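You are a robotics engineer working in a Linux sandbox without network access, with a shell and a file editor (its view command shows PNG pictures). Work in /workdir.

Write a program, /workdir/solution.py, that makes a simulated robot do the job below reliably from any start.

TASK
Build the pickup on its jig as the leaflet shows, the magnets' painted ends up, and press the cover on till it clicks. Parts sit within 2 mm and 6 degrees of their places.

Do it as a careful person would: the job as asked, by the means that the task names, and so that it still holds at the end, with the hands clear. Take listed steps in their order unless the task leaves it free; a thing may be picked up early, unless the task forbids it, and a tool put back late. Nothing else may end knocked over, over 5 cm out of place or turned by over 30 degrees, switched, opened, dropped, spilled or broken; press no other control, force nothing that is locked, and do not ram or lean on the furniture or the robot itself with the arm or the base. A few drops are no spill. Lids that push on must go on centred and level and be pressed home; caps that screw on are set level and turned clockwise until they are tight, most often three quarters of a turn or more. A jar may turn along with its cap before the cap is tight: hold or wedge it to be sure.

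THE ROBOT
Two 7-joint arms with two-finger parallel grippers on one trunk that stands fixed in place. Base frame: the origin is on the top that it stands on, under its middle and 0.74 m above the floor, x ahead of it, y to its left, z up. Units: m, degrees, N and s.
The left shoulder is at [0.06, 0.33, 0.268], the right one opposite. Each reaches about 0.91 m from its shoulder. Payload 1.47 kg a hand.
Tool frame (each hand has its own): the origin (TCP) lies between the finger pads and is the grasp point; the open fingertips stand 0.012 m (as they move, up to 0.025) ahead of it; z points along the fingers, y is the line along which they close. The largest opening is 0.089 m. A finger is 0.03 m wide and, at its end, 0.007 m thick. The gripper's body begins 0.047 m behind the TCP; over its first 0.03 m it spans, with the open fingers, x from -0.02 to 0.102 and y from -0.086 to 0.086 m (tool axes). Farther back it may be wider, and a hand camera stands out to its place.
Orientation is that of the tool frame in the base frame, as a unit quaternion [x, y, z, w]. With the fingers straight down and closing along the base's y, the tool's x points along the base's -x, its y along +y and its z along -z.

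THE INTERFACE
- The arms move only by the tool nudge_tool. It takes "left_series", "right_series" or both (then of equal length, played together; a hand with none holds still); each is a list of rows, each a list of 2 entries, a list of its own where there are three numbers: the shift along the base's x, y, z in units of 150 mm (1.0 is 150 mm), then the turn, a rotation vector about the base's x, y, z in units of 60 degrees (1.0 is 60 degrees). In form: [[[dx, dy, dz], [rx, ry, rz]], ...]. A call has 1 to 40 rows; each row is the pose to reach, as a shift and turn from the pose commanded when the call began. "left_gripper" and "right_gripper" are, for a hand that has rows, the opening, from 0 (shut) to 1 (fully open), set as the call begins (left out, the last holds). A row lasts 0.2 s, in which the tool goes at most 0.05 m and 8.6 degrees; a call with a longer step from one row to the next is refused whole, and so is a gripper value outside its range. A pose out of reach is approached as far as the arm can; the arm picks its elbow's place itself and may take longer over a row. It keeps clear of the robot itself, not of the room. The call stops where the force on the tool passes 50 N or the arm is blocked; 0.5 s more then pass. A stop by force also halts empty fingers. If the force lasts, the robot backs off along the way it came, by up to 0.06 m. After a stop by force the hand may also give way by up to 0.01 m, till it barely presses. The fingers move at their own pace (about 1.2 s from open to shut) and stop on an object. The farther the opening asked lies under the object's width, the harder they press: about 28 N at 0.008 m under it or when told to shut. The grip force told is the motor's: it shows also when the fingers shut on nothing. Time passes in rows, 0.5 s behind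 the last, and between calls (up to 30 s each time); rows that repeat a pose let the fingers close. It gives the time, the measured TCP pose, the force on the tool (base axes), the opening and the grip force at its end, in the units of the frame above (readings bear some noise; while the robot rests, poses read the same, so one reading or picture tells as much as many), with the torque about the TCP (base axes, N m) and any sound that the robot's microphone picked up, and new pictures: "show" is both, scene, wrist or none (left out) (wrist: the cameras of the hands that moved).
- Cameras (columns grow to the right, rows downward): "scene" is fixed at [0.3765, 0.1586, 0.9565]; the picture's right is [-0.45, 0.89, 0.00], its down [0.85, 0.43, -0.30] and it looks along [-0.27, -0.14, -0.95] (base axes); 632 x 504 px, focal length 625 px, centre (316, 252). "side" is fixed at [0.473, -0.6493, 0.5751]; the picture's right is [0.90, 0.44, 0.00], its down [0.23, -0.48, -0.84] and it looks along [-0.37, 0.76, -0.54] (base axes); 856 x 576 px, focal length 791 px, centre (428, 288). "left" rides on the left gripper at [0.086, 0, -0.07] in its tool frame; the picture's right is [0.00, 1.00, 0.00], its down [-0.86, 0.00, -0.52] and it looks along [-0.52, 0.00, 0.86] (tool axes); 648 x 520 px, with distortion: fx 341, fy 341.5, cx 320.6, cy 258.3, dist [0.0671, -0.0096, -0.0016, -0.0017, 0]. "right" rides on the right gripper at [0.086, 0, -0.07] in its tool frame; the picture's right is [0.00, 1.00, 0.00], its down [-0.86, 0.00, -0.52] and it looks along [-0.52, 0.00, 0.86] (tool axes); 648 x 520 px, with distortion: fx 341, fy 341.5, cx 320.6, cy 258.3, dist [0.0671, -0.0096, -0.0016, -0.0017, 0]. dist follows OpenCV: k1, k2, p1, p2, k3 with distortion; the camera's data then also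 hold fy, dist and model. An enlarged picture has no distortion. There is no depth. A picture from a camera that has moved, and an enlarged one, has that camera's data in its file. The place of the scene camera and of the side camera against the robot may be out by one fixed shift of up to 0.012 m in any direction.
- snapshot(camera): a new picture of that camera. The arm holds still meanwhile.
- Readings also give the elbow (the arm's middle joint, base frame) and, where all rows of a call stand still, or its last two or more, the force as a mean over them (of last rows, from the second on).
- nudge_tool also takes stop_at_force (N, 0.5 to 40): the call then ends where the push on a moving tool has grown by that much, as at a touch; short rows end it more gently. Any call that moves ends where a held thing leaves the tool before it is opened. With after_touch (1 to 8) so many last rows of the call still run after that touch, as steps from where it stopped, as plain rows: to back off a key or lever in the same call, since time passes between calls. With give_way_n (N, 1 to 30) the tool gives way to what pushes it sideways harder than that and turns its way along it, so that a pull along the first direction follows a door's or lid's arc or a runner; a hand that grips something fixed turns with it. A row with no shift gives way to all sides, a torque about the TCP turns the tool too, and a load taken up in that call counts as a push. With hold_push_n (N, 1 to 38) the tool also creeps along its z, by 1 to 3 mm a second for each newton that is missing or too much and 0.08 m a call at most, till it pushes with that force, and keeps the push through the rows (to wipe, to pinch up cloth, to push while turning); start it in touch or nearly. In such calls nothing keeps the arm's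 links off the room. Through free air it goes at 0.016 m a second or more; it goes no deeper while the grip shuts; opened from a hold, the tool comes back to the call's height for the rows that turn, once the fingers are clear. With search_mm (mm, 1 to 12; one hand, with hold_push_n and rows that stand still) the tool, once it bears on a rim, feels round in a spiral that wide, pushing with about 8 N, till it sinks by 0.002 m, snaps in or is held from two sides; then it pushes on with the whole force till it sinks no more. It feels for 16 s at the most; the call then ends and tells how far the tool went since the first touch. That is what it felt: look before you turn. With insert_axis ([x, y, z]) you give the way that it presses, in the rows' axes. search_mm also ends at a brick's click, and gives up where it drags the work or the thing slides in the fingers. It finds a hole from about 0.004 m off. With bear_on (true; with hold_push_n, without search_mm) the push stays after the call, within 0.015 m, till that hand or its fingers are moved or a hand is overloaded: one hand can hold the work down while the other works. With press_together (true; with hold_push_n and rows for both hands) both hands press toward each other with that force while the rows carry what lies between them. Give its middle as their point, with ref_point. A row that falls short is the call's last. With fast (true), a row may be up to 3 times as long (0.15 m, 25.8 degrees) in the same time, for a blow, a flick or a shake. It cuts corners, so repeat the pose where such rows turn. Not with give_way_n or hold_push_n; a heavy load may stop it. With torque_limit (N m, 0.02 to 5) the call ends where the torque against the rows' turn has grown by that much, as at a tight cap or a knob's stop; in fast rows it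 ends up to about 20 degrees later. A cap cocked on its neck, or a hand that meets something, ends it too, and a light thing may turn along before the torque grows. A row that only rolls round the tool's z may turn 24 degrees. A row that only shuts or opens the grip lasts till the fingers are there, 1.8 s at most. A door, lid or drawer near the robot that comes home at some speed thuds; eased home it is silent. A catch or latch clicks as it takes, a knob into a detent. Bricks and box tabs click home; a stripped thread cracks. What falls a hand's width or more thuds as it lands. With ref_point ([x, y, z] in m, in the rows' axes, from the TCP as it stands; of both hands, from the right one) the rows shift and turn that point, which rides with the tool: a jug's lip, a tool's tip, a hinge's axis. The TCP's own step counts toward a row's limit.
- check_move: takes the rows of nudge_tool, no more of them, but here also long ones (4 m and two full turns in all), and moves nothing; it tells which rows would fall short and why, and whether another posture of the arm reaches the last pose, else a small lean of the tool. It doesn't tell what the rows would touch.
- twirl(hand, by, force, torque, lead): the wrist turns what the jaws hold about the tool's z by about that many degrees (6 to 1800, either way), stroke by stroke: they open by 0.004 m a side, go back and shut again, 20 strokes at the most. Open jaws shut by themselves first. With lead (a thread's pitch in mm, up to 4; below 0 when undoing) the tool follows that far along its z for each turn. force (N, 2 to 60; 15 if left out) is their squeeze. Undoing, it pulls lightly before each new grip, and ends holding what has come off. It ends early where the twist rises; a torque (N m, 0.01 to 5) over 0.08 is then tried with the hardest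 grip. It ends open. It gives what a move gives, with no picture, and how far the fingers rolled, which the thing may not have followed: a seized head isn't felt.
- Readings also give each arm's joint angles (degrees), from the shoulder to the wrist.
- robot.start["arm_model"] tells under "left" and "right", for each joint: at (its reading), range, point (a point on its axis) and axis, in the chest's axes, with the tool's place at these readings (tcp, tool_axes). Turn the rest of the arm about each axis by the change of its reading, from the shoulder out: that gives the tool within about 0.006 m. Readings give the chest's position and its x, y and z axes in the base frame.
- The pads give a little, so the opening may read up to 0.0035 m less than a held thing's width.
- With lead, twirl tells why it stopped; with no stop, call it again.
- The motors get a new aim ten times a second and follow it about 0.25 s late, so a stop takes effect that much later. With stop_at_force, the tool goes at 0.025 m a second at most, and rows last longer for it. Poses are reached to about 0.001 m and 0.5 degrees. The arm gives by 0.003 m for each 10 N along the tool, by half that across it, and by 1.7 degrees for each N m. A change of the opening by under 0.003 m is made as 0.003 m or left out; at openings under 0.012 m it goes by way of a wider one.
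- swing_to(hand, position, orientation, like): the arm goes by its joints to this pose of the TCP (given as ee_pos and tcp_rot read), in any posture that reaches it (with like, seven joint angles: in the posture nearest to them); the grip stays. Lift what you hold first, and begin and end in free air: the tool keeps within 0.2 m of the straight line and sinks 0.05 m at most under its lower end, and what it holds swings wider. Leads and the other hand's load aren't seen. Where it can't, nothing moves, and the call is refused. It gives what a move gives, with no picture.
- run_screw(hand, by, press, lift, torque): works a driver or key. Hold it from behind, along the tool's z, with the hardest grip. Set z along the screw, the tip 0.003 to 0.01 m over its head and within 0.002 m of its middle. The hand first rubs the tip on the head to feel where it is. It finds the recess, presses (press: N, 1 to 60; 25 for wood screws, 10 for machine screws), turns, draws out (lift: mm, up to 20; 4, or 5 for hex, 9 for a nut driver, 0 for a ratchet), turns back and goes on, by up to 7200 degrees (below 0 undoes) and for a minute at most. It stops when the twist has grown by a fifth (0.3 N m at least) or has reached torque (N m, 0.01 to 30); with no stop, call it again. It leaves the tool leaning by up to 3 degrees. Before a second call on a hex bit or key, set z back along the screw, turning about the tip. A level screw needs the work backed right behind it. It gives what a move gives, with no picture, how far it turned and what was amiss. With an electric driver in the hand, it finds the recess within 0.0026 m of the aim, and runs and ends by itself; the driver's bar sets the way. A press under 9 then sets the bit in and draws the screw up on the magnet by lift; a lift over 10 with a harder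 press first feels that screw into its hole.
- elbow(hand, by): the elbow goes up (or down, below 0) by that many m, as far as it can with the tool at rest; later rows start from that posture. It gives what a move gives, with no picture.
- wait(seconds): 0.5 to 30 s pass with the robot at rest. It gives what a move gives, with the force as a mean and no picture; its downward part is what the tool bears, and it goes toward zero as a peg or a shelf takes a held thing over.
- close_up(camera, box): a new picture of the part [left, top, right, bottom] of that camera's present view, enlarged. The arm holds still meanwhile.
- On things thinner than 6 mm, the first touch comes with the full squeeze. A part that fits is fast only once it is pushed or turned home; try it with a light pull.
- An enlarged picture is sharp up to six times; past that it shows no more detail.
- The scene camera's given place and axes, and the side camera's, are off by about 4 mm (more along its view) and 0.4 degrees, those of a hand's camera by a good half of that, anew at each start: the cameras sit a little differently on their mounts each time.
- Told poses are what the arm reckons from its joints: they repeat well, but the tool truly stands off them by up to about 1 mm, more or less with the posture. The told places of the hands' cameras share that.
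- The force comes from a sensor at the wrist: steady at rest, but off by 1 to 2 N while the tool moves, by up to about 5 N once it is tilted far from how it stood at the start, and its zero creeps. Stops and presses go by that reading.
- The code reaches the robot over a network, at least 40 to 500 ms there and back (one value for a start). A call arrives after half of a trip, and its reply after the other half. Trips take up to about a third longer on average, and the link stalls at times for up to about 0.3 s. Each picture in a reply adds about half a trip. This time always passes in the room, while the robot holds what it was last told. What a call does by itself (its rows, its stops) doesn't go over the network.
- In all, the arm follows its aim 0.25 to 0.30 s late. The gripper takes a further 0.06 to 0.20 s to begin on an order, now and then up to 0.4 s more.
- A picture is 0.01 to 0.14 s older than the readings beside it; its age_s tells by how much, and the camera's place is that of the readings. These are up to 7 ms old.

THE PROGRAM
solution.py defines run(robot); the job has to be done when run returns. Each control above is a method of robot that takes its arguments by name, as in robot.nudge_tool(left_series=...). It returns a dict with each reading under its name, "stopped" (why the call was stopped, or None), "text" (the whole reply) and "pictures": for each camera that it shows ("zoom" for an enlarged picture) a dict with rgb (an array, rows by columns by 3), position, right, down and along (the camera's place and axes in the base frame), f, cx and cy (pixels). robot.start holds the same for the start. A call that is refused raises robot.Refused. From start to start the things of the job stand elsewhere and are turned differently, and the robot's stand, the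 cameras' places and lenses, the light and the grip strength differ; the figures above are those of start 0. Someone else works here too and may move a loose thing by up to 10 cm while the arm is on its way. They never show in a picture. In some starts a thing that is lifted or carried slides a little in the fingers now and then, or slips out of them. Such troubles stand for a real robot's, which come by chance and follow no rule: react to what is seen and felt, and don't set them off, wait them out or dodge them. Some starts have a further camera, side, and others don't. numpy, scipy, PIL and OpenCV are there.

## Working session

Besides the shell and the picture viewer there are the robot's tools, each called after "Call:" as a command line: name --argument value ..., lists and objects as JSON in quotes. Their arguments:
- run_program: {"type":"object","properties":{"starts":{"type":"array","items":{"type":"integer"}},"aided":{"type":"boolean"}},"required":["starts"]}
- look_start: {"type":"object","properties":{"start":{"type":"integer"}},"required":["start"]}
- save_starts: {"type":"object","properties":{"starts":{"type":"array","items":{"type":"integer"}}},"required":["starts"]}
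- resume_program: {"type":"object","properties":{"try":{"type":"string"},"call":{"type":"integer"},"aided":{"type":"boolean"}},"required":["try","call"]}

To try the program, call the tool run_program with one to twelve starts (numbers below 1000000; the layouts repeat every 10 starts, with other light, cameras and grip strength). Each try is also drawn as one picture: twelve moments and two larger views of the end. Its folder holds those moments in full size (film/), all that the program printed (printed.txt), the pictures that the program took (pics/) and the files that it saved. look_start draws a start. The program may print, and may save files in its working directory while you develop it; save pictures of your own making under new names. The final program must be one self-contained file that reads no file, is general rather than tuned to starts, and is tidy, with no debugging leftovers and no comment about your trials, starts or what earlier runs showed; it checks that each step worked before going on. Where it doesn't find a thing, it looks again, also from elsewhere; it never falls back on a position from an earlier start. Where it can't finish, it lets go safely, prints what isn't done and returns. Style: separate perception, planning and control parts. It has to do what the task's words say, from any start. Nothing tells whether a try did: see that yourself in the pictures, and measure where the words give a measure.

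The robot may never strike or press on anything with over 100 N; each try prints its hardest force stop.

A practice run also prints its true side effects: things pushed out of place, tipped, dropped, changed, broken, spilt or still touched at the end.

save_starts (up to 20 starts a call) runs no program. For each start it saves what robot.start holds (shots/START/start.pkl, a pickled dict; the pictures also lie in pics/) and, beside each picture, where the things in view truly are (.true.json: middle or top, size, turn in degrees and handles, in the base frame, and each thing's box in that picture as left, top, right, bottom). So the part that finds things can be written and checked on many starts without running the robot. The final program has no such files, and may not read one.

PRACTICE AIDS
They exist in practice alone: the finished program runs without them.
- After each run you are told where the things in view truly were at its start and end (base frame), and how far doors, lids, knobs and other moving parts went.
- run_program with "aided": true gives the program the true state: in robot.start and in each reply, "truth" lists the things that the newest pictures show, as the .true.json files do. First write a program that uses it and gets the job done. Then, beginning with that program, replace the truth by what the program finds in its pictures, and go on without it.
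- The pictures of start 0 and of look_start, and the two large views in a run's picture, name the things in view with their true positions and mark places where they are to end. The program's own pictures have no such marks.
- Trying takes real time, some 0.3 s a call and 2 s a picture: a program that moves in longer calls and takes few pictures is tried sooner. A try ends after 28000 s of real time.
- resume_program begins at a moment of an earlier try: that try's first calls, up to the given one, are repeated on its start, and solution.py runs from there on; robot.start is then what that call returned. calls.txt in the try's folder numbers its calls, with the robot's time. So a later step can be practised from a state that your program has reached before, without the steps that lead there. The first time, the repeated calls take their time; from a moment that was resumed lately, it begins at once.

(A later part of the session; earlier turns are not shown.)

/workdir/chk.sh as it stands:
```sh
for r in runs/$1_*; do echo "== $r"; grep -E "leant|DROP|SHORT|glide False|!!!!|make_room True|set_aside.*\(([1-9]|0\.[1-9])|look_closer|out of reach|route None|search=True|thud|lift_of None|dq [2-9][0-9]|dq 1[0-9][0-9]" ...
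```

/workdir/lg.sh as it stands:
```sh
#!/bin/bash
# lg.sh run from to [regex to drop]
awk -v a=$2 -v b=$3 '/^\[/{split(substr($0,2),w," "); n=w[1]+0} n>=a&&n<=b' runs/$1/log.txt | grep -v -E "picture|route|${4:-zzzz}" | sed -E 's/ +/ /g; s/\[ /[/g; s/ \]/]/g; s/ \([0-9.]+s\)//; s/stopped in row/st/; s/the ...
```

Call:
run_program --starts '[52,53,54,55,56,57,58,59,60,61,62,63]'

```text
start 52: the program ran to its end; ended at 379 s after 247 calls; force stops 0; side effects: none; picture: runs/042_start52/film.png
truly, at the start (base frame, m): copper base plate middle [0.124, 0.197, 0.018], turned -90.0 degrees; wound bobbin middle [0.213, 0.226, 0.017], turned 74.0 degrees; blue-tipped pole magnet middle [0.109, -0.151, 0.01], turned 13.0 degrees; blue-tipped pole magnet middle [0.212, -0.156, 0.01], turned -39.0 degrees; red-tipped pole magnet middle [0.136, -0.121, 0.011], turned -144.0 degrees; red-tipped pole magnet middle [0.206, -0.209, 0.011], turned -61.0 degrees; blue-tipped pole magnet middle [0.177, -0.168, 0.02], turned 90.0 degrees; blue-tipped pole magnet middle [0.14, -0.169, 0.01], turned 1.0 degrees; pickup cover middle [0.299, 0.155, 0.013], turned -163.0 degrees; pickup leaflet middle [0.501, -0.013, 0.133], turned -95.0 degrees; pickup parts board middle [0.187, 0.197, 0.009], turned -90.0 degrees; magnet rack middle [0.177, -0.18, 0.009], turned -90.0 degrees; pickup jig middle [0.167, 0.03, 0.019], turned -90.0 degrees
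truly, at the end (base frame, m): copper base plate middle [0.163, 0.03, 0.028], turned -90.0 degrees; wound bobbin middle [0.163, 0.03, 0.037], turned -90.0 degrees; blue-tipped pole magnet middle [0.167, 0.046, 0.039], turned -12.0 degrees; blue-tipped pole magnet middle [0.167, 0.004, 0.039], turned -56.0 degrees; red-tipped pole magnet middle [0.167, 0.035, 0.04], turned -126.0 degrees; red-tipped pole magnet middle [0.167, 0.025, 0.04], turned -129.0 degrees; blue-tipped pole magnet middle [0.168, 0.056, 0.039], turned 58.0 degrees; blue-tipped pole magnet middle [0.167, 0.014, 0.039], turned 97.0 degrees; pickup cover middle [0.167, 0.03, 0.039], turned -90.0 degrees
[247] real 839 cpu 104 sim 378.9

start 53: the program ran to its end; ended at 384 s after 238 calls; force stops 0; side effects: none; picture: runs/042_start53/film.png
truly, at the start (base frame, m): copper base plate middle [0.114, 0.12, 0.018], turned -90.0 degrees; wound bobbin middle [0.171, 0.171, 0.017], turned 96.0 degrees; blue-tipped pole magnet middle [0.118, -0.195, 0.01], turned 172.0 degrees; blue-tipped pole magnet middle [0.227, -0.328, 0.01], turned 171.0 degrees; red-tipped pole magnet middle [0.209, -0.232, 0.011], turned -22.0 degrees; red-tipped pole magnet middle [0.177, -0.34, 0.021], turned 90.0 degrees; blue-tipped pole magnet middle [0.177, -0.268, 0.02], turned 90.0 degrees; blue-tipped pole magnet middle [0.177, -0.316, 0.02], turned 90.0 degrees; pickup cover middle [0.286, 0.097, 0.011], turned 84.0 degrees; pickup leaflet middle [0.502, -0.035, 0.133], turned -84.0 degrees; yellow patch lead middle [0.403, -0.616, 0.003]; blue patch lead middle [0.321, -0.616, 0.003]; yellow plug middle [0.423, -0.7, 0.006], turned 65.0 degrees; yellow plug middle [0.383, -0.7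, 0.006], turned 96.0 degrees; red patch lead middle [0.24, -0.617, 0.003]; blue plug middle [0.341, -0.7, 0.006], turned 87.0 degrees
truly, at the end (base frame, m): copper base plate middle [0.164, -0.07, 0.028], turned -90.0 degrees; wound bobbin middle [0.163, -0.07, 0.037], turned -90.0 degrees; blue-tipped pole magnet middle [0.166, -0.055, 0.039], turned 155.0 degrees; blue-tipped pole magnet middle [0.167, -0.086, 0.039], turned -172.0 degrees; red-tipped pole magnet middle [0.167, -0.065, 0.04], turned -9.0 degrees; red-tipped pole magnet middle [0.167, -0.076, 0.04], turned 45.0 degrees; blue-tipped pole magnet middle [0.166, -0.045, 0.039], turned 90.0 degrees; blue-tipped pole magnet middle [0.167, -0.097, 0.039], turned 31.0 degrees; pickup cover middle [0.167, -0.07, 0.039], turned -90.0 degrees
[238] real 873 cpu 114 sim 383.7

start 54: the program ran to its end; ended at 515 s after 274 calls; force stops 0; side effects: none; picture: runs/042_start54/film.png
truly, at the start (base frame, m): copper base plate middle [0.108, 0.179, 0.018], turned -92.0 degrees; wound bobbin middle [0.172, 0.177, 0.017], turned -92.0 degrees; blue-tipped pole magnet middle [0.082, 0.063, 0.01], turned 96.0 degrees; blue-tipped pole magnet middle [0.177, -0.192, 0.02], turned 90.0 degrees; red-tipped pole magnet middle [0.223, -0.13, 0.011], turned 86.0 degrees; red-tipped pole magnet middle [0.142, -0.16, 0.011], turned -116.0 degrees; blue-tipped pole magnet middle [0.212, -0.185, 0.01], turned 80.0 degrees; blue-tipped pole magnet middle [0.22, -0.225, 0.01], turned -120.0 degrees; pickup cover middle [0.284, 0.126, 0.007], turned -119.0 degrees; pickup leaflet middle [0.483, 0.055, 0.133], turned -94.0 degrees; pickup parts board middle [0.171, 0.177, 0.009],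 turned -92.0 degrees; magnet rack middle [0.177, -0.18, 0.009], turned -90.0 degrees; pickup jig middle [0.167, 0.03, 0.019], turned -90.0 degrees
truly, at the end (base frame, m): copper base plate middle [0.163, 0.03, 0.028], turned -90.0 degrees; wound bobbin middle [0.163, 0.031, 0.037], turned -90.0 degrees; blue-tipped pole magnet middle [0.167, 0.004, 0.039], turned 93.0 degrees; blue-tipped pole magnet middle [0.167, 0.015, 0.039], turned 91.0 degrees; red-tipped pole magnet middle [0.167, 0.035, 0.04], turned 74.0 degrees; red-tipped pole magnet middle [0.167, 0.025, 0.04], turned -135.0 degrees; blue-tipped pole magnet middle [0.167, 0.056, 0.039], turned 75.0 degrees; blue-tipped pole magnet middle [0.167, 0.046, 0.039], turned -128.0 degrees; pickup cover middle [0.167, 0.031, 0.039], turned -90.0 degrees
[274] real 1061 cpu 137 sim 514.6

start 55: the program ran to its end; ended at 1039 s after 511 calls; force stops 0; side effects: none; picture: runs/042_start55/film.png
truly, at the start (base frame, m): copper base plate middle [0.116, 0.054, 0.018], turned -93.0 degrees; wound bobbin middle [0.18, 0.05, 0.017], turned -93.0 degrees; blue-tipped pole magnet middle [0.28, -0.29, 0.01], turned -118.0 degrees; blue-tipped pole magnet middle [0.153, -0.347, 0.01], turned 29.0 degrees; red-tipped pole magnet middle [0.214, -0.308, 0.011], turned 69.0 degrees; red-tipped pole magnet middle [0.216, -0.366, 0.011], turned -122.0 degrees; blue-tipped pole magnet middle [0.185, -0.318, 0.02], turned 89.0 degrees; blue-tipped pole magnet middle [0.139, -0.381, 0.01], turned 173.0 degrees; pickup cover middle [0.241, 0.047, 0.016], turned -93.0 degrees; pickup leaflet middle [0.462, -0.065, 0.133], turned -83.0 degrees; red plug middle [0.219, -0.75, 0.006],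 turned 90.0 degrees; red plug middle [0.259, -0.75, 0.006], turned 86.0 degrees; red patch lead middle [0.24, -0.667, 0.003]; blue plug middle [0.301, -0.75, 0.006], turned 125.0 degrees; blue patch lead middle [0.321, -0.666, 0.003]; blue plug middle [0.341, -0.75, 0.006], turned 87.0 degrees
truly, at the end (base frame, m): copper base plate middle [0.163, -0.12, 0.028], turned -90.0 degrees; wound bobbin middle [0.163, -0.12, 0.037], turned -90.0 degrees; blue-tipped pole magnet middle [0.168, -0.105, 0.039], turned -119.0 degrees; blue-tipped pole magnet middle [0.167, -0.146, 0.039], turned -15.0 degrees; red-tipped pole magnet middle [0.167, -0.125, 0.04], turned 82.0 degrees; red-tipped pole magnet middle [0.167, -0.115, 0.04], turned -88.0 degrees; blue-tipped pole magnet middle [0.167, -0.136, 0.039], turned 96.0 degrees; blue-tipped pole magnet middle [0.167, -0.094, 0.039], turned 106.0 degrees; pickup cover middle [0.167, -0.12, 0.039], turned 90.0 degrees
[270] blue magnet in hole 1: stopped in row 21 (right hand): the held thing left the tool; the commanded pose is now the measured one
[303] blue magnet in hole 1: it could not be made out well enough to take it
[313] blue magnet in hole 1: the fingers met something on their way down
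[350] blue magnet in hole 1: it had to be set down for another grasp
[431] blue magnet in hole 6: it could not be made out well enough to take it
[511] real 1681 cpu 277 sim 1038.6

start 56: the program ran to its end; ended at 523 s after 293 calls; force stops 0; side effects: none; picture: runs/042_start56/film.png
truly, at the start (base frame, m): copper base plate middle [0.115, 0.2, 0.018], turned -100.0 degrees; wound bobbin middle [0.178, 0.189, 0.017], turned -100.0 degrees; blue-tipped pole magnet middle [0.236, -0.279, 0.01], turned -100.0 degrees; blue-tipped pole magnet middle [0.136, -0.214, 0.01], turned 140.0 degrees; red-tipped pole magnet middle [0.227, -0.163, 0.011], turned 157.0 degrees; red-tipped pole magnet middle [0.141, -0.169, 0.003], turned -90.0 degrees; blue-tipped pole magnet middle [0.219, -0.194, 0.01], turned 11.0 degrees; blue-tipped pole magnet middle [0.177, -0.216, 0.02], turned 90.0 degrees; pickup cover middle [0.28, 0.139, 0.014], turned 164.0 degrees; pickup leaflet middle [0.504, 0.052, 0.133], turned -77.0 degrees; pickup jig middle [0.167, 0.03, 0.019], turned -90.0 degrees; magnet rack middle [0.177, -0.18, 0.009], turned -90.0 degrees; pickup parts board middle [0.177, 0.189, 0.009], turned -100.0 degrees; yellow patch lead middle [0.403, -0.516, 0.003]; blue patch lead middle [0.321, -0.516, 0.003]; red patch lead middle [0.239, -0.517, 0.003]
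truly, at the end (base frame, m): copper base plate middle [0.163, 0.03, 0.028], turned -90.0 degrees; wound bobbin middle [0.163, 0.03, 0.037], turned -90.0 degrees; blue-tipped pole magnet middle [0.167, 0.014, 0.039], turned -105.0 degrees; blue-tipped pole magnet middle [0.166, 0.004, 0.039], turned 156.0 degrees; red-tipped pole magnet middle [0.167, 0.035, 0.04], turned 172.0 degrees; red-tipped pole magnet middle [0.167, 0.025, 0.04], turned -120.0 degrees; blue-tipped pole magnet middle [0.166, 0.056, 0.039], turned 12.0 degrees; blue-tipped pole magnet middle [0.167, 0.045, 0.039], turned 90.0 degrees; pickup cover middle [0.167, 0.03, 0.039], turned 90.0 degrees
[42] base plate: it had to be set down for another grasp
[293] real 1003 cpu 115 sim 522.3

start 57: the program ran to its end; ended at 705 s after 382 calls; force stops 0; side effects: none; picture: runs/042_start57/film.png
truly, at the start (base frame, m): copper base plate middle [0.107, 0.146, 0.018], turned -79.0 degrees; wound bobbin middle [0.172, 0.192, 0.017], turned 72.0 degrees; blue-tipped pole magnet middle [0.288, -0.131, 0.01], turned 28.0 degrees; blue-tipped pole magnet middle [0.218, -0.263, 0.003], turned -175.0 degrees; red-tipped pole magnet middle [0.199, -0.218, 0.021], turned 69.0 degrees; red-tipped pole magnet middle [0.207, -0.194, 0.021], turned 82.0 degrees; blue-tipped pole magnet middle [0.205, -0.286, 0.01], turned -102.0 degrees; blue-tipped pole magnet middle [0.173, -0.285, 0.02], turned 69.0 degrees; pickup cover middle [0.282, 0.179, 0.013], turned -120.0 degrees; pickup leaflet middle [0.499, -0.031, 0.133], turned -76.0 degrees; magnet rack middle [0.186, -0.252, 0.009], turned -111.0 degrees; pickup jig middle [0.167, -0.02, 0.019], turned -90.0 degrees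; pickup parts board middle [0.169, 0.158, 0.009], turned -79.0 degrees; yellow patch lead middle [0.403, -0.566, 0.003]; blue patch lead middle [0.321, -0.566, 0.003]
truly, at the end (base frame, m): copper base plate middle [0.163, -0.02, 0.028], turned -90.0 degrees; wound bobbin middle [0.163, -0.02, 0.037], turned -90.0 degrees; blue-tipped pole magnet middle [0.167, -0.004, 0.039], turned 48.0 degrees; blue-tipped pole magnet middle [0.167, -0.046, 0.039], turned 5.0 degrees; red-tipped pole magnet middle [0.167, -0.015, 0.04], turned 75.0 degrees; red-tipped pole magnet middle [0.167, -0.025, 0.04], turned 58.0 degrees; blue-tipped pole magnet middle [0.167, -0.035, 0.039], turned -161.0 degrees; blue-tipped pole magnet middle [0.167, 0.006, 0.039], turned 121.0 degrees; pickup cover middle [0.167, -0.02, 0.039], turned -90.0 degrees
[35] base plate: stopped in row 9 (right hand): the held thing left the tool; the commanded pose is now the measured one
[55] base plate: no hand can get at it
[226] blue magnet in hole 1: stopped in row 15 (left hand): the held thing left the tool; the commanded pose is now the measured one
[262] blue magnet in hole 1: it had to be set down for another grasp
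[312] blue magnet in hole 6: it had to be set down for another grasp
[382] real 1334 cpu 261 sim 704.5

start 58: the program ran to its end; ended at 525 s after 314 calls; force stops 0; side effects: none; picture: runs/042_start58/film.png
truly, at the start (base frame, m): copper base plate middle [0.106, 0.025, 0.018], turned -94.0 degrees; wound bobbin middle [0.17, 0.021, 0.017], turned -94.0 degrees; blue-tipped pole magnet middle [0.25, -0.333, 0.01], turned -125.0 degrees; blue-tipped pole magnet middle [0.177, -0.344, 0.02], turned -145.0 degrees; red-tipped pole magnet middle [0.209, -0.412, 0.011], turned 27.0 degrees; red-tipped pole magnet middle [0.222, -0.379, 0.011], turned 29.0 degrees; blue-tipped pole magnet middle [0.225, -0.327, 0.01], turned -35.0 degrees; blue-tipped pole magnet middle [0.137, -0.409, 0.01], turned -15.0 degrees; pickup cover middle [0.303, -0.074, 0.007], turned -62.0 degrees; pickup leaflet middle [0.496, -0.121, 0.133], turned -79.0 degrees; red plug middle [0.219, -0.8, 0.006], turned 90.0 degrees; red patch lead middle [0.24, -0.717, 0.003]; red plug middle [0.259, -0.8, 0.006], turned 86.0 degrees; blue plug middle [0.301, -0.8, 0.006], turned 125.0 degrees; blue patch lead middle [0.321, -0.716, 0.003]; blue plug middle [0.341, -0.8, 0.006], turned 87.0 degrees
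truly, at the end (base frame, m): copper base plate middle [0.163, -0.17, 0.028], turned -90.0 degrees; wound bobbin middle [0.163, -0.17, 0.037], turned -90.0 degrees; blue-tipped pole magnet middle [0.167, -0.155, 0.039], turned -136.0 degrees; blue-tipped pole magnet middle [0.167, -0.144, 0.039], turned -133.0 degrees; red-tipped pole magnet middle [0.167, -0.176, 0.04], turned 42.0 degrees; red-tipped pole magnet middle [0.167, -0.165, 0.04], turned 25.0 degrees; blue-tipped pole magnet middle [0.167, -0.186, 0.039], turned -43.0 degrees; blue-tipped pole magnet middle [0.167, -0.197, 0.039], turned 75.0 degrees; pickup cover middle [0.167, -0.17, 0.039], turned -90.0 degrees
[314] real 1060 cpu 131 sim 525.0

start 59: the program ran to its end; ended at 355 s after 243 calls; force stops 0; side effects: none; picture: runs/042_start59/film.png
truly, at the start (base frame, m): copper base plate middle [0.117, 0.088, 0.018], turned -88.0 degrees; wound bobbin middle [0.181, 0.09, 0.017], turned -88.0 degrees; blue-tipped pole magnet middle [0.099, -0.22, 0.01], turned 129.0 degrees; blue-tipped pole magnet middle [0.208, -0.333, 0.01], turned -140.0 degrees; red-tipped pole magnet middle [0.135, -0.225, 0.011], turned 116.0 degrees; red-tipped pole magnet middle [0.225, -0.312, 0.011], turned -142.0 degrees; blue-tipped pole magnet middle [0.145, -0.268, 0.01], turned 119.0 degrees; blue-tipped pole magnet middle [0.141, -0.247, 0.01], turned 18.0 degrees; pickup cover middle [0.31, 0.057, 0.012], turned 31.0 degrees; pickup leaflet middle [0.505, -0.114, 0.133], turned -80.0 degrees; yellow patch lead middle [0.403, -0.616, 0.003]; blue patch lead middle [0.321, -0.616, 0.003]; red patch lead middle [0.239, -0.617, 0.003]; yellow plug middle [0.383, -0.7, 0.006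], turned 96.0 degrees; yellow plug middle [0.423, -0.7, 0.006], turned 65.0 degrees; blue plug middle [0.341, -0.7, 0.006], turned 87.0 degrees
truly, at the end (base frame, m): copper base plate middle [0.163, -0.07, 0.028], turned -90.0 degrees; wound bobbin middle [0.163, -0.07, 0.037], turned -90.0 degrees; blue-tipped pole magnet middle [0.167, -0.086, 0.039], turned 167.0 degrees; blue-tipped pole magnet middle [0.167, -0.055, 0.039], turned -55.0 degrees; red-tipped pole magnet middle [0.167, -0.075, 0.04], turned 124.0 degrees; red-tipped pole magnet middle [0.167, -0.065, 0.04], turned -158.0 degrees; blue-tipped pole magnet middle [0.167, -0.096, 0.039], turned 75.0 degrees; blue-tipped pole magnet middle [0.167, -0.044, 0.039], turned 44.0 degrees; pickup cover middle [0.167, -0.07, 0.039], turned -90.0 degrees
[243] real 806 cpu 98 sim 355.1

start 60: the program ran to its end; ended at 514 s after 296 calls; force stops 0; side effects: none; picture: runs/042_start60/film.png
truly, at the start (base frame, m): copper base plate middle [0.188, -0.175, 0.018], turned 92.0 degrees; wound bobbin middle [0.113, -0.235, 0.017], turned 162.0 degrees; blue-tipped pole magnet middle [0.219, -0.036, 0.01], turned 3.0 degrees; blue-tipped pole magnet middle [0.093, 0.198, 0.01], turned -110.0 degrees; red-tipped pole magnet middle [0.166, 0.228, 0.011], turned -4.0 degrees; red-tipped pole magnet middle [0.165, 0.171, 0.011], turned 44.0 degrees; blue-tipped pole magnet middle [0.075, 0.136, 0.01], turned -132.0 degrees; blue-tipped pole magnet middle [0.123, 0.216, 0.02], turned -90.0 degrees; pickup cover middle [0.023, -0.14, 0.013], turned -77.0 degrees; pickup parts board middle [0.125, -0.178, 0.009], turned 92.0 degrees; magnet rack middle [0.123, 0.18, 0.009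], turned 90.0 degrees; pickup jig middle [0.133, -0.03, 0.019], turned 90.0 degrees
truly, at the end (base frame, m): copper base plate middle [0.137, -0.03, 0.028], turned 90.0 degrees; wound bobbin middle [0.137, -0.03, 0.037], turned 90.0 degrees; blue-tipped pole magnet middle [0.133, -0.046, 0.039], turned 75.0 degrees; blue-tipped pole magnet middle [0.133, -0.004, 0.039], turned -105.0 degrees; red-tipped pole magnet middle [0.133, -0.025, 0.04], turned 68.0 degrees; red-tipped pole magnet middle [0.133, -0.036, 0.04], turned -31.0 degrees; blue-tipped pole magnet middle [0.133, -0.015, 0.039], turned -103.0 degrees; blue-tipped pole magnet middle [0.133, -0.057, 0.039], turned -75.0 degrees; pickup cover middle [0.133, -0.03, 0.039], turned -90.0 degrees
[65] bobbin: stopped in row 6 (left hand): the held thing left the tool; the commanded pose is now the measured one
[296] real 1066 cpu 177 sim 514.3

start 61: the program ran to its end; ended at 417 s after 260 calls; force stops 0; side effects: none; picture: runs/042_start61/film.png
truly, at the start (base frame, m): copper base plate middle [0.116, 0.02, 0.018], turned -88.0 degrees; wound bobbin middle [0.18, 0.022, 0.017], turned -88.0 degrees; blue-tipped pole magnet middle [0.103, -0.237, 0.01], turned -165.0 degrees; blue-tipped pole magnet middle [0.208, -0.401, 0.01], turned 106.0 degrees; red-tipped pole magnet middle [0.177, -0.344, 0.021], turned 90.0 degrees; red-tipped pole magnet middle [0.144, -0.406, 0.011], turned 37.0 degrees; blue-tipped pole magnet middle [0.215, -0.369, 0.01], turned -91.0 degrees; blue-tipped pole magnet middle [0.134, -0.431, 0.01], turned -4.0 degrees; pickup cover middle [0.241, 0.025, 0.016], turned -88.0 degrees; pickup leaflet middle [0.477, -0.176, 0.133],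 turned -76.0 degrees; red plug middle [0.219, -0.8, 0.006], turned 90.0 degrees; red patch lead middle [0.239, -0.717, 0.003]; red plug middle [0.259, -0.8, 0.006], turned 86.0 degrees; blue plug middle [0.301, -0.8, 0.006], turned 125.0 degrees; blue patch lead middle [0.321, -0.716, 0.003]; pickup parts board middle [0.179, 0.022, 0.009], turned -88.0 degrees
truly, at the end (base frame, m): copper base plate middle [0.163, -0.17, 0.028], turned -90.0 degrees; wound bobbin middle [0.163, -0.17, 0.037], turned -90.0 degrees; blue-tipped pole magnet middle [0.167, -0.186, 0.039], turned -144.0 degrees; blue-tipped pole magnet middle [0.168, -0.144, 0.039], turned 166.0 degrees; red-tipped pole magnet middle [0.167, -0.165, 0.04], turned 90.0 degrees; red-tipped pole magnet middle [0.167, -0.175, 0.04], turned 136.0 degrees; blue-tipped pole magnet middle [0.167, -0.154, 0.039], turned -18.0 degrees; blue-tipped pole magnet middle [0.168, -0.196, 0.039], turned 94.0 degrees; pickup cover middle [0.167, -0.17, 0.039], turned -90.0 degrees
[260] real 913 cpu 120 sim 417.0

start 62: the program ran to its end; ended at 495 s after 260 calls; force stops 0; side effects: none; picture: runs/042_start62/film.png
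truly, at the start (base frame, m): copper base plate middle [0.124, 0.197, 0.018], turned -90.0 degrees; wound bobbin middle [0.213, 0.226, 0.017], turned 74.0 degrees; blue-tipped pole magnet middle [0.109, -0.151, 0.01], turned 13.0 degrees; blue-tipped pole magnet middle [0.212, -0.156, 0.01], turned -39.0 degrees; red-tipped pole magnet middle [0.136, -0.121, 0.011], turned -144.0 degrees; red-tipped pole magnet middle [0.206, -0.209, 0.011], turned -61.0 degrees; blue-tipped pole magnet middle [0.177, -0.168, 0.02], turned 90.0 degrees; blue-tipped pole magnet middle [0.14, -0.169, 0.01], turned 1.0 degrees; pickup cover middle [0.299, 0.155, 0.013], turned -163.0 degrees; pickup leaflet middle [0.501, -0.013, 0.133], turned -95.0 degrees; magnet rack middle [0.177, -0.18, 0.009], turned -90.0 degrees; pickup jig middle [0.167, 0.03, 0.019], turned -90.0 degrees; pickup parts board middle [0.187, 0.197, 0.009], turned -90.0 degrees
truly, at the end (base frame, m): copper base plate middle [0.163, 0.03, 0.028], turned -90.0 degrees; wound bobbin middle [0.163, 0.03, 0.037], turned -90.0 degrees; blue-tipped pole magnet middle [0.167, 0.045, 0.039], turned 14.0 degrees; blue-tipped pole magnet middle [0.167, 0.004, 0.039], turned -90.0 degrees; red-tipped pole magnet middle [0.167, 0.035, 0.04], turned -135.0 degrees; red-tipped pole magnet middle [0.167, 0.025, 0.04], turned -1.0 degrees; blue-tipped pole magnet middle [0.167, 0.014, 0.039], turned 84.0 degrees; blue-tipped pole magnet middle [0.167, 0.056, 0.039], turned -14.0 degrees; pickup cover middle [0.167, 0.03, 0.039], turned -90.0 degrees
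[260] real 952 cpu 104 sim 494.4

start 63: the program ran to its end; ended at 409 s after 252 calls; force stops 0; side effects: none; picture: runs/042_start63/film.png
truly, at the start (base frame, m): copper base plate middle [0.114, 0.12, 0.018], turned -90.0 degrees; wound bobbin middle [0.171, 0.171, 0.017], turned 96.0 degrees; blue-tipped pole magnet middle [0.118, -0.195, 0.01], turned 172.0 degrees; blue-tipped pole magnet middle [0.227, -0.328, 0.01], turned 171.0 degrees; red-tipped pole magnet middle [0.209, -0.232, 0.011], turned -22.0 degrees; red-tipped pole magnet middle [0.177, -0.34, 0.021], turned 90.0 degrees; blue-tipped pole magnet middle [0.177, -0.268, 0.02], turned 90.0 degrees; blue-tipped pole magnet middle [0.177, -0.316, 0.02], turned 90.0 degrees; pickup cover middle [0.286, 0.097, 0.011], turned 84.0 degrees; pickup leaflet middle [0.502, -0.035, 0.133], turned -84.0 degrees; red plug middle [0.219, -0.7, 0.006], turned 90.0 degrees; red plug middle [0.259, -0.7, 0.006], turned 86.0 degrees; blue plug middle [0.301, -0.7, 0.006], turned 125.0 degrees; red patch lead middle [0.24, -0.617, 0.003]; blue plug middle [0.341, -0.7, 0.006], turned 87.0 degrees; blue patch lead middle [0.321, -0.616, 0.003]
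truly, at the end (base frame, m): copper base plate middle [0.163, -0.07, 0.028], turned -90.0 degrees; wound bobbin middle [0.163, -0.07, 0.037], turned -90.0 degrees; blue-tipped pole magnet middle [0.167, -0.055, 0.039], turned 135.0 degrees; blue-tipped pole magnet middle [0.167, -0.086, 0.039], turned -165.0 degrees; red-tipped pole magnet middle [0.167, -0.065, 0.04], turned -7.0 degrees; red-tipped pole magnet middle [0.167, -0.076, 0.04], turned 45.0 degrees; blue-tipped pole magnet middle [0.168, -0.044, 0.039], turned 88.0 degrees; blue-tipped pole magnet middle [0.167, -0.096, 0.039], turned 45.0 degrees; pickup cover middle [0.167, -0.07, 0.039], turned -90.0 degrees
[252] real 890 cpu 101 sim 408.9
```

```bash
cd /workdir; cp -r src src_042; sh chk.sh 042 120 16
```

```text
== runs/042_start52
[166 278] insert search=True lift 7.7 
[247 379] !!!! real 839 cpu 104 sim 378.9
refused 0
== runs/042_start53
[238 384] !!!! real 873 cpu 114 sim 383.7
refused 0
== runs/042_start54
[161 322] insert search=True lift 10.7 
[212 408] insert search=True lift 9.0 
[274 515] !!!! real 1061 cpu 137 sim 514.6
refused 0
== runs/042_start55
[108 228] insert search=True lift 1.1 
[164 315] insert search=True lift 10.7 
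[212 385] look_closer None (1.3s)
[230 418] make_room True (0.9s)
[247 466] swing r [-2.1 -167.8 847.5] w 40.1  [153 -26 14 43 129 -79 -127] dq 181 
[254 480] swing r [444.8 -112.9 805.1] w 40.1  [-14 -37 33 108 -132 37 -174] dq 160 
[270 510] !!!! blue magnet in hole 1: stopped in row 21 (right hand): the held thing left the tool; the commanded pose i
[294 559] look_closer None (1.0s)
[300 579] look_closer None (0.9s)
[303 595] !!!! blue magnet in hole 1: it could not be made out well enough to take it
[305 601] look_closer None (0.8s)
[313 625] !!!! blue magnet in hole 1: the fingers met something on their way down
[316 640] look_closer None (1.5s)
[327 678] look_closer None (1.2s)
[350 722] set_aside None (0.8s)
[350 722] !!!! blue magnet in hole 1: it had to be set down for another grasp
refused 4
== runs/042_start56
[36 100] check SHORT , 21, 22, 23, 24, 25, 26, 27, 28 (row 17: joint 7 at its end (1 is at the shoulder); short by 0.003
[42 110] set_aside None (0.1s)
[42 110] !!!! base plate: it had to be set down for another grasp
[293 522] !!!! real 1003 cpu 115 sim 522.3
refused 0
== runs/042_start57
[35 91] !!!! base plate: stopped in row 9 (right hand): the held thing left the tool; the commanded pose is now the meas
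[55 154] look_closer None (9.1s)
[55 154] !!!! base plate: no hand can get at it
[226 418] !!!! blue magnet in hole 1: stopped in row 15 (left hand): the held thing left the tool; the commanded pose is
[246 460] look_closer None (1.1s)
[262 488] set_aside None (1.1s)
[262 488] !!!! blue magnet in hole 1: it had to be set down for another grasp
[271 509] look_closer None (2.0s)
[296 553] look_closer None (0.6s)
[312 577] set_aside None (0.8s)
[312 577] !!!! blue magnet in hole 6: it had to be set down for another grasp
[315 593] look_closer None (0.4s)
[326 623] check SHORT left hand would fall short: row 28, 29 (row 28: the arm would meet the robot's body; short by 0.00
[343 649] insert search=True lift 6.6 
[382 704] !!!! real 1334 cpu 261 sim 704.5
refused 0
== runs/042_start58
[27 86] look_closer None (2.1s)
[115 228] swing r [506.6 190.1 722.3] w 39.9  [48 12 6 67 -81 30 49] dq 70 
[147 281] insert search=True lift 7.3 
[206 366] insert search=True lift 7.2 
[249 432] swing r [393.7 -38.9 784.3] w 12.9  [124 -59 -35 105 -91 38 89] dq 29 
[312 521] swing l [201.4 359.8 664.4] w 9.5  [40 -29 -50 63 40 143 -32] dq 32 
[314 525] !!!! real 1060 cpu 131 sim 525.0
refused 0
== runs/042_start59
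[208 305] insert search=True lift 6.6 
[243 355] !!!! real 806 cpu 98 sim 355.1
refused 0
== runs/042_start60
[65 133] !!!! bobbin: stopped in row 6 (left hand): the held thing left the tool; the commanded pose is now the measured
[249 434] insert search=True lift 7.5 
[256 448] look_closer None (0.7s)
[296 514] !!!! real 1066 cpu 177 sim 514.3
refused 0
== runs/042_start61
[101 187] insert search=True lift 2.7 
[260 417] !!!! real 913 cpu 120 sim 417.0
refused 0
== runs/042_start62
[124 268] insert search=True lift 6.3 
[175 361] insert search=True lift 11.2 
[225 437] insert search=True lift 8.2 
[260 494] !!!! real 952 cpu 104 sim 494.4
refused 0
== runs/042_start63
[47 105] insert search=True lift 1.8 
[125 234] insert search=True lift 4.1 
[252 409] !!!! real 890 cpu 101 sim 408.9
refused 0
```

```bash
cd /workdir && ./lg.sh 042_start55 228 440 "true_mount|<jig|<rack|<board|<bobbin|<cover|<red|review|explore|sight_ass|find_held|glide" | cut -c1-165 | awk 'NR<=150'
```

```text
[228 416] nudge l [217.4 -269.6 31.5] w 49.9 F [0.1 -1. -0.2] [106 41 -32 108 67 25 -66] stop_at_force=6 
[229 417] nudge l [217.4 -269.6 31.5] w 59.5 F [0.2 -0.6 -0.2] [106 41 -32 108 67 25 -66] 
[230 418] nudge l [217.3 -269.5 54.8] w 59.5 F [0.6 -0.6 -0.4] [108 38 -35 109 63 26 -63] 
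[230 418] make_room True
[231 420] nudge l [217.9 -269.7 119.9] w 59.5 F [0.3 -0.5 -0.3] [114 32 -43 110 54 32 -55] 
[232 423] swing l [457. -85.5 390.7] w 59.5 F [0.2 -0.8 0.3] [106 -1 -63 100 12 56 15] dq 1 
[233 426] swing l [261.8 -68.4 678.5] w 59.5 F [0.4 -1.1 -0.2] [94 -15 -30 70 8 83 6] dq 4 
[234 428] swing l [59.8 197.3 841.4] w 59.5 F [0.6 -3. -0.3] [90 -30 0 40 -1 110 0] dq 1 
[235 430] swing r [207.7 -148.1 633.8] w 40.1 F [0. 0.8 -0.2] [63 -36 -8 81 1 111 -76] dq 1 
[236 432] swing r [243.9 -260. 391.1] w 40.1 F [0. -0.3 0.7] [41 -41 -15 122 -2 112 -150] dq 1 
[238 436] swing r [206. -147.2 634.2] w 40.1 F [0. 0.8 -0.3] [64 -35 -7 81 0 111 -76] dq 2 
[239 438] swing r [60.2 -196.1 841.3] w 40.1 F [0.2 0.6 -2.] [87 -30 -1 40 3 110 -1] dq 3 
[240 441] swing l [83.2 21.1 652.7] w 59.5 F [0.4 -0.8 0.4] [90 -29 2 80 -8 99 46] dq 2 
[241 443] swing l [115.5 -1.4 383.9] w 59.5 F [-0.7 -0.1 0.9] [81 -28 8 119 -12 88 88] dq 4 
[243 445] swing l [115.3 258.6 383.7] w 59.5 F [-0.5 -0.4 1.] [101 -75 2 137 -16 120 93] dq 3 
 <blue m [140.5 -382.1 -0.] y89 t0.0 s1.00/1.00>
 <blue m [154.4 -347.8 -0.] y89 t0.0 s0.98/1.00>
[244 445] plan_pick <opt right c115 [153.8 -390.2 32.7] lean27 yaw-31 g50 [46 52 -100 152 -145 -73 120]>
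[245 458] swing l [79.1 205.6 633.7] w 59.5 F [0.4 -0.9 0.1] [99 -53 1 88 -10 115 49] dq 4 
[246 460] swing l [59.8 196.5 841.4] w 59.5 F [0.4 -1.4 -0.6] [88 -29 -1 39 2 111 -1] dq 2 
[247 466] swing r [-2.1 -167.8 847.5] w 40.1 F [0.3 -0.9 -3.8] [153 -26 14 43 129 -79 -127] dq 181 
[248 469] swing r [264.9 -106.3 867.] w 40.1 F [1.6 -1.6 -3.] [140 -20 -13 58 80 -78 -95] dq 6 
[249 469] REFUSED swing_to it found no way there; nothing moved
[250 472] swing r [495. -243.6 753.8] w 40.1 F [1.3 -1.3 -2.2] [140 -43 -26 62 80 -80 -86] dq 3 
[251 473] swing r [417.2 -340.1 893.6] w 40.1 F [2.4 -4.5 -2.3] [120 -28 -40 78 35 -80 -51] dq 5 
[252 473] REFUSED swing_to it found no way there; nothing moved
[253 473] REFUSED swing_to it found no way there; nothing moved
[254 480] swing r [444.8 -112.9 805.1] w 40.1 F [2.3 -4.2 -3.5] [-14 -37 33 108 -132 37 -174] dq 160 
[255 484] swing r [476.6 -69.7 498.7] w 40.1 F [1.4 -2.6 -1.5] [17 -33 17 135 -108 25 -105] dq 0 
[256 486] swing r [309.5 -19.6 203.4] w 40.1 F [0.3 0.1 -0.5] [47 -30 2 162 -84 14 -36] dq 2 
[257 488] swing r [378.3 -104.1 194.7] w 40.1 F [0. 0.9 -1.1] [69 -19 -64 153 -108 -24 12] dq 1 
[258 490] swing r [335.5 -309.8 188.9] w 40.1 F [0.1 1. -1.4] [85 -10 -124 143 -135 -61 64] dq 5 
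[259 493] swing r [162.9 -395.9 119.8] w 40.1 F [-0.3 0.6 -0.4] [46 53 -100 152 -144 -73 119] dq 1 
[260 494] nudge r [163.3 -396.1 119.7] w 12.7 F [-0.4 0.3 -0.3] [46 53 -100 152 -144 -73 119] 
 <blue m [138.4 -380.2 -0.] y89 t0.0 s0.95/1.00>
 <blue m [152.3 -345.7 -0.] y89 t0.0 s0.98/1.00>
[261 494] follow_up <opt right c115 [151.8 -388.3 32.7] lean27 yaw-31 g50 [47 52 -101 153 -145 -72 120]>
[262 496] nudge r [159.9 -393. 119.7] w 12.7 F [-0.4 -0.1 -0.1] [47 53 -101 153 -144 -73 119] 
[263 497] nudge r [159.2 -392.9 54.3] w 12.7 F [-0.1 0. -0.5] [38 54 -85 155 -133 -64 115] 
[264 497] measure <blue m [138.2 -380.2 -0.] y89 t0.0 s0.93/1.00>
[264 497] follow_up <opt right c115 [151.6 -388.3 32.7] lean27 yaw-31 g50 [47 52 -101 153 -145 -72 120]>
[265 498] nudge r [158.1 -392. 51.4] w 12.7 F [0.1 -0.1 -0.4] [38 54 -85 155 -133 -64 115] 
[266 502] nudge r [151.6 -388.4 32.8] w 12.7 F [-0.4 0.1 -0.1] [35 54 -81 157 -129 -61 113] stop_at_force=4 
[267 503] nudge r [151.6 -388.5 32.6] w 6.5 F [-0.2 0. -0.3] [36 54 -81 157 -129 -60 113] 
[268 504] nudge r [158.9 -393.2 54.6] w 6.5 F [-0.1 0. -0.1] [38 54 -86 155 -133 -64 115] 
[270 510] nudge r [205.2 -159.3 72.9] w 0.0 F [0.2 -1. 0.6] [107 54 -76 131 -136 -73 128] st 21 (right hand): the held thing left the tool; the commanded pose is now
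[270 510] !!!! blue magnet in hole 1: st 21 (right hand): the held thing left the tool; the commanded pose is now the measured one
[271 511] nudge r [205. -159.6 120.1] w 0.0 F [0.2 -0.8 0.6] [111 51 -84 130 -142 -78 130] 
[272 513] swing r [150. 39.6 308.7] w 0.0 F [-0.4 0.4 -1.6] [147 17 -111 124 -117 -77 102] dq 1 
[273 515] swing r [233. 208.8 340.] w 0.0 F [0. 0.3 -2.2] [133 -12 -72 129 -80 -11 98] dq 4 
[274 518] swing r [226.3 87. 396.] w 0.0 F [-0.3 0.8 -0.8] [124 -44 -37 132 -52 57 102] dq 1 
[275 520] swing r [116.3 -260.5 391.4] w 0.0 F [0. 0. 0.5] [105 -74 1 136 -17 122 96] dq 7 
[277 522] swing r [116.9 0.3 391.1] w 0.0 F [0. 0.1 0.5] [82 -27 7 117 -13 90 89] dq 4 
[279 524] swing r [82.3 -23.9 656.3] w 0.0 F [-0.3 0.4 -0.9] [90 -29 2 79 -8 100 46] dq 4 
[280 527] swing r [60.3 -195.4 841.] w 0.0 F [-0.2 0.5 -2.1] [89 -30 -1 40 2 110 -1] dq 2 
[281 530] swing l [209.6 148.5 633.7] w 59.5 F [-0.2 -0.8 0.4] [64 -36 -8 81 0 111 -76] dq 1 
[282 532] swing l [244.4 262. 383.8] w 59.5 F [-0.6 -0.2 -1.] [42 -42 -16 123 -2 111 -150] dq 1 
 <blue m [189. -195.4 3.1] y-3 t90.0 s0.83/1.00>
 <blue m [151.1 -344.9 -0.] y89 t0.0 s1.00/1.00>
 <blue m [190.1 -192.4 3.1] y-166 t90.0 s0.75/1.00>
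[283 532] plan_pick <opt left c107 [171.6 -339.9 30.5] lean27 yaw14 g62 [70 51 2 62 27 72 75]>
[284 544] swing l [326.1 -54.2 339.4] w 59.5 F [-0.3 -0.3 -0.8] [54 5 -5 92 12 92 -37] dq 2 
[285 547] swing l [185.7 -336.4 120.1] w 59.5 F [-0.2 -0.6 -2.] [70 51 1 62 27 72 75] dq 1 
[286 548] nudge l [185.8 -336.3 120.3] w 13.7 F [-0.1 -0.6 -1.7] [70 51 1 62 27 72 75] 
 <blue m [152.6 -347.1 -0.] y89 t0.0 s0.98/1.00>
[287 548] follow_up <opt left c107 [173. -342.1 30.5] lean27 yaw14 g62 [70 52 2 61 26 72 75]>
[288 550] nudge l [184.8 -338.9 120.6] w 13.7 F [-0.4 -0.2 -1.5] [70 52 1 61 27 72 75] 
[289 551] nudge l [178.8 -340.1 53.2] w 13.7 F [-0.4 -0.6 -1.7] [71 56 2 63 28 65 73] 
[290 551] measure None
[290 551] plan_pick <opt left c1084 [184.7 -208.9 25.5] lean0 yaw-75 g63 [80 22 -3 106 2 52 1]>
[291 555] nudge l [185.5 -339. 120.6] w 13.7 F [-0.5 -0.8 -1.6] [70 52 2 61 27 72 76] 
[292 557] swing l [399.9 -304.5 446.7] w 13.7 F [-0.1 -1.7 0.9] [60 18 1 80 6 37 102] dq 1 
[293 559] swing l [124.9 -166.4 137.3] w 13.7 F [-0.6 -0.7 0.8] [88 7 -1 127 -21 39 72] dq 4 
 <blue m [191.2 -193.4 3.1] y26 t90.0 s0.96/1.00>
[294 559] look_closer None
[294 559] plan_pick <opt left c353 [167.3 -205.9 25.2] lean0 yaw-152 g0 [74 20 3 109 -1 51 -75]>
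[294 559] make_room False
[295 569] swing l [179.6 -51.6 138.] w 13.7 F [-0.5 -0.3 -0.5] [77 -4 -7 137 5 50 63] dq 3 
[296 573] swing l [187.9 -194.7 120.1] w 13.7 F [-0.4 -0.6 0.1] [71 20 6 109 -2 51 -74] dq 3 
[297 574] nudge l [187.9 -194.8 120.4] w 13.7 F [-0.2 -0.6 0.] [71 20 6 109 -2 51 -74] 
 <blue m [192.2 -194.5 3.1] y18 t90.0 s0.80/1.00>
[298 574] follow_up None
[298 574] plan_pick <opt left c1077 [188.2 -210.1 25.5] lean0 yaw-68 g53 [71 23 7 105 -3 52 11]>
[299 579] swing l [240.4 -228.8 136.7] w 13.7 F [-0.5 -0.4 -0.7] [64 38 6 77 6 78 -143] dq 3 
 <blue m [191.4 -193.4 3.1] y29 t90.0 s0.90/1.00>
[300 579] look_closer None
[300 579] plan_pick <opt left c355 [167.5 -206. 25.2] lean0 yaw-152 g0 [74 20 3 109 -1 51 -75]>
[300 579] make_room False
[301 594] swing l [188.1 -195.1 120.6] w 13.7 F [-0.5 -0.6 0.] [72 20 5 109 -2 51 -75] dq 2 
[302 595] nudge l [188.2 -195.2 120.5] w 13.7 F [-0.5 -0.5 -0.1] [72 20 5 109 -2 51 -75] 
 <blue m [192.4 -194.6 3.1] y25 t90.0 s0.82/1.00>
[303 595] follow_up None
[303 595] !!!! blue magnet in hole 1: it could not be made out well enough to take it
[303 595] plan_pick <opt left c1078 [188.2 -210.2 25.5] lean0 yaw-69 g53 [80 23 -4 105 2 52 7]>
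[304 601] swing l [240.7 -228.4 136.7] w 13.7 F [-0.7 -0.1 -0.9] [64 38 6 77 7 77 -143] dq 3 
 <blue m [191.5 -193.1 3.1] y29 t90.0 s0.89/1.00>
[305 601] look_closer None
[305 601] plan_pick <opt left c355 [167.6 -205.8 25.2] lean0 yaw-152 g0 [74 20 3 109 -1 51 -75]>
[305 601] make_room False
[306 616] swing l [188.4 -194.9 121.] w 13.7 F [-0.6 -0.5 -0.1] [73 20 4 109 -2 51 -75] dq 1 
[307 617] nudge l [188.4 -195.3 121.2] w 13.7 F [-0.4 -0.6 -0.1] [73 20 4 109 -2 51 -75] 
 <blue m [191.5 -192.8 3.1] y-146 t90.0 s0.87/1.00>
[308 617] follow_up <opt left c355 [167.9 -205.9 25.2] lean0 yaw-151 g0 [74 20 2 109 -1 51 -74]>
[309 619] nudge l [188.4 -195.2 121.1] w 13.7 F [-0.3 -0.8 0.] [73 20 4 109 -2 51 -74] 
[310 621] nudge l [168. -205.7 59.1] w 13.7 F [-0.2 -0.5 0.] [75 27 4 110 -3 43 -70] 
[311 621] measure <blue m [192. -192.8 3.1] y-152 t90.0 s0.89/1.00>
[311 621] follow_up <opt left c355 [168.2 -205.5 25.2] lean0 yaw-152 g0 [74 20 3 109 -1 51 -75]>
[312 622] nudge l [167.8 -205.5 53.7] w 13.7 F [-0.4 -0.5 0.] [74 28 4 110 -3 42 -71] 
[313 625] nudge l [168.2 -205.5 36.1] w 13.7 F [-0.3 -0.5 -0.2] [74 30 5 110 -4 40 -71] stop_at_force=4 st 12 (left hand): touch
[313 625] !!!! blue magnet in hole 1: the fingers met something on their way down
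[313 625] plan_pick <opt right c381 [168.2 -205.5 25.2] lean0 yaw-152 g0 [111 -28 -48 155 152 -49 58]>
[314 637] nudge l [182.2 -197.3 121.3] w 13.7 F [-0.2 -0.2 -0.1] [71 20 6 109 -3 51 -73] 
[315 640] swing l [240.6 -227.7 136.9] w 13.7 F [-0.4 -0.2 -0.7] [64 38 6 77 7 77 -143] dq 3 
 <blue m [191.2 -193.4 3.1] y27 t90.0 s0.94/1.00>
[316 640] look_closer None
[316 640] plan_pick <opt right c376 [167.3 -206. 25.2] lean0 yaw-152 g0 [110 -29 -48 155 152 -49 58]>
[316 640] make_room False
[317 656] swing l [304.4 -78. 530.9] w 13.7 F [-0.4 -0.5 0.3] [69 6 -10 60 -2 106 -90] dq 4 
[318 659] swing l [270.2 297.9 696.5] w 13.7 F [0. -0.9 0.9] [78 -25 -34 43 -6 134 -40] dq 3 
[319 662] swing l [60.9 195.8 840.9] w 13.7 F [0.4 -1.5 -0.4] [88 -30 -1 40 3 110 -1] dq 3 
[320 664] swing r [92.1 20.1 790.5] w 0.0 F [0. -0.4 -2.9] [84 -34 -11 88 38 65 13] dq 1 
[321 666] swing r [312.7 75.5 499.4] w 0.0 F [0.3 0.3 -3.3] [80 -37 -21 136 74 21 26] dq 3 
[322 668] swing r [355.9 -4.5 274.8] w 0.0 F [0.6 0.5 -1.4] [95 -33 -34 146 111 -15 44] dq 1 
[323 670] swing r [187.3 -195.3 121.] w 0.0 F [0.2 -0.7 0.2] [107 -27 -45 155 154 -48 55] dq 4 
[324 671] nudge r [187.4 -195.4 121.] w 12.7 F [0.2 -0.5 0.2] [107 -27 -46 154 154 -48 54] 
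 <blue m [192.9 -194.7 3.1] y19 t90.0 s0.77/1.00>
[325 671] follow_up None
[325 671] plan_pick <opt left c1078 [188.5 -210.2 25.5] lean0 yaw-70 g53 [78 23 -2 105 1 52 6]>
[326 678] swing r [238.5 -230.3 144.9] w 12.7 F [0.1 0.1 -0.1] [107 -35 -73 142 159 -58 82] dq 2 
 <blue m [192.1 -194.6 3.1] y22 t90.0 s0.65/1.00>
[327 678] look_closer None
[327 678] plan_pick <opt left c1083 [186.3 -211. 25.5] lean0 yaw-77 g63 [77 23 0 105 0 52 0]>
[327 678] make_room False
[328 684] swing r [229.2 -29.4 286.7] w 12.7 F [-0.1 0.6 -1.8] [95 -48 -34 146 163 -25 42] dq 1 
[329 687] swing r [325.2 36.9 667.2] w 12.7 F [1.1 -1.3 -3.9] [90 -43 -24 120 122 11 34] dq 4 
[330 688] swing r [127.6 -39.4 919.5] w 12.7 F [0.9 -2.4 -4.5] [89 -39 -16 93 84 44 20] dq 3 
[331 690] swing r [-10.4 -113.4 902.3] w 12.7 F [-0.1 -0.8 -3.2] [90 -34 -9 66 42 77 9] dq 2 
[332 692] swing r [60.4 -196.3 841.1] w 12.7 F [0.1 0.1 -2.4] [88 -30 -1 40 2 110 -1] dq 2 
[333 694] swing l [203.9 -16.9 705.3] w 13.7 F [0.6 -0.3 0.7] [62 -12 2 55 5 102 -9] dq 1 
[334 695] swing l [427.5 -32.8 472.9] w 13.7 F [-0.3 0.3 0.2] [39 7 3 71 6 94 -16] dq 1 
[335 697] swing l [186.4 -211.6 121.1] w 13.7 F [-0.6 -0.4 0.] [75 23 2 105 -1 52 0] dq 2 
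[336 698] nudge l [186.7 -211.5 121.1] w 28.8 F [-0.4 -0.3 -0.1] [75 23 2 105 -1 52 0] 
 <blue m [190.6 -192.4 3.1] y30 t90.0 s0.88/1.00>
[337 698] follow_up <opt left c1083 [186.6 -209.3 25.5] lean0 yaw-71 g63 [77 23 -1 106 0 52 6]>
[338 701] nudge l [187.3 -209.1 120.9] w 28.8 F [-0.4 -0.4 0.] [76 23 1 106 -1 52 6] 
[339 702] nudge l [187.2 -209.5 59.5] w 28.8 F [-0.4 -0.6 0.2] [75 28 2 108 -1 44 7] 
[340 702] measure <blue m [190.9 -192.6 3.1] y-150 t90.0 s0.81/1.00>
[340 702] follow_up <opt left c1083 [186.4 -209.3 25.5] lean0 yaw-72 g63 [77 23 0 106 0 52 4]>
[341 704] nudge l [187.1 -209.4 53.9] w 28.8 F [-0.4 -0.2 -0.2] [75 29 2 108 -2 43 5] 
[342 708] nudge l [186.5 -209.8 25.1] w 28.8 F [-0.1 -0.5 0.5] [75 32 2 108 -2 39 6] stop_at_force=4 st 17 (left hand): touch
```

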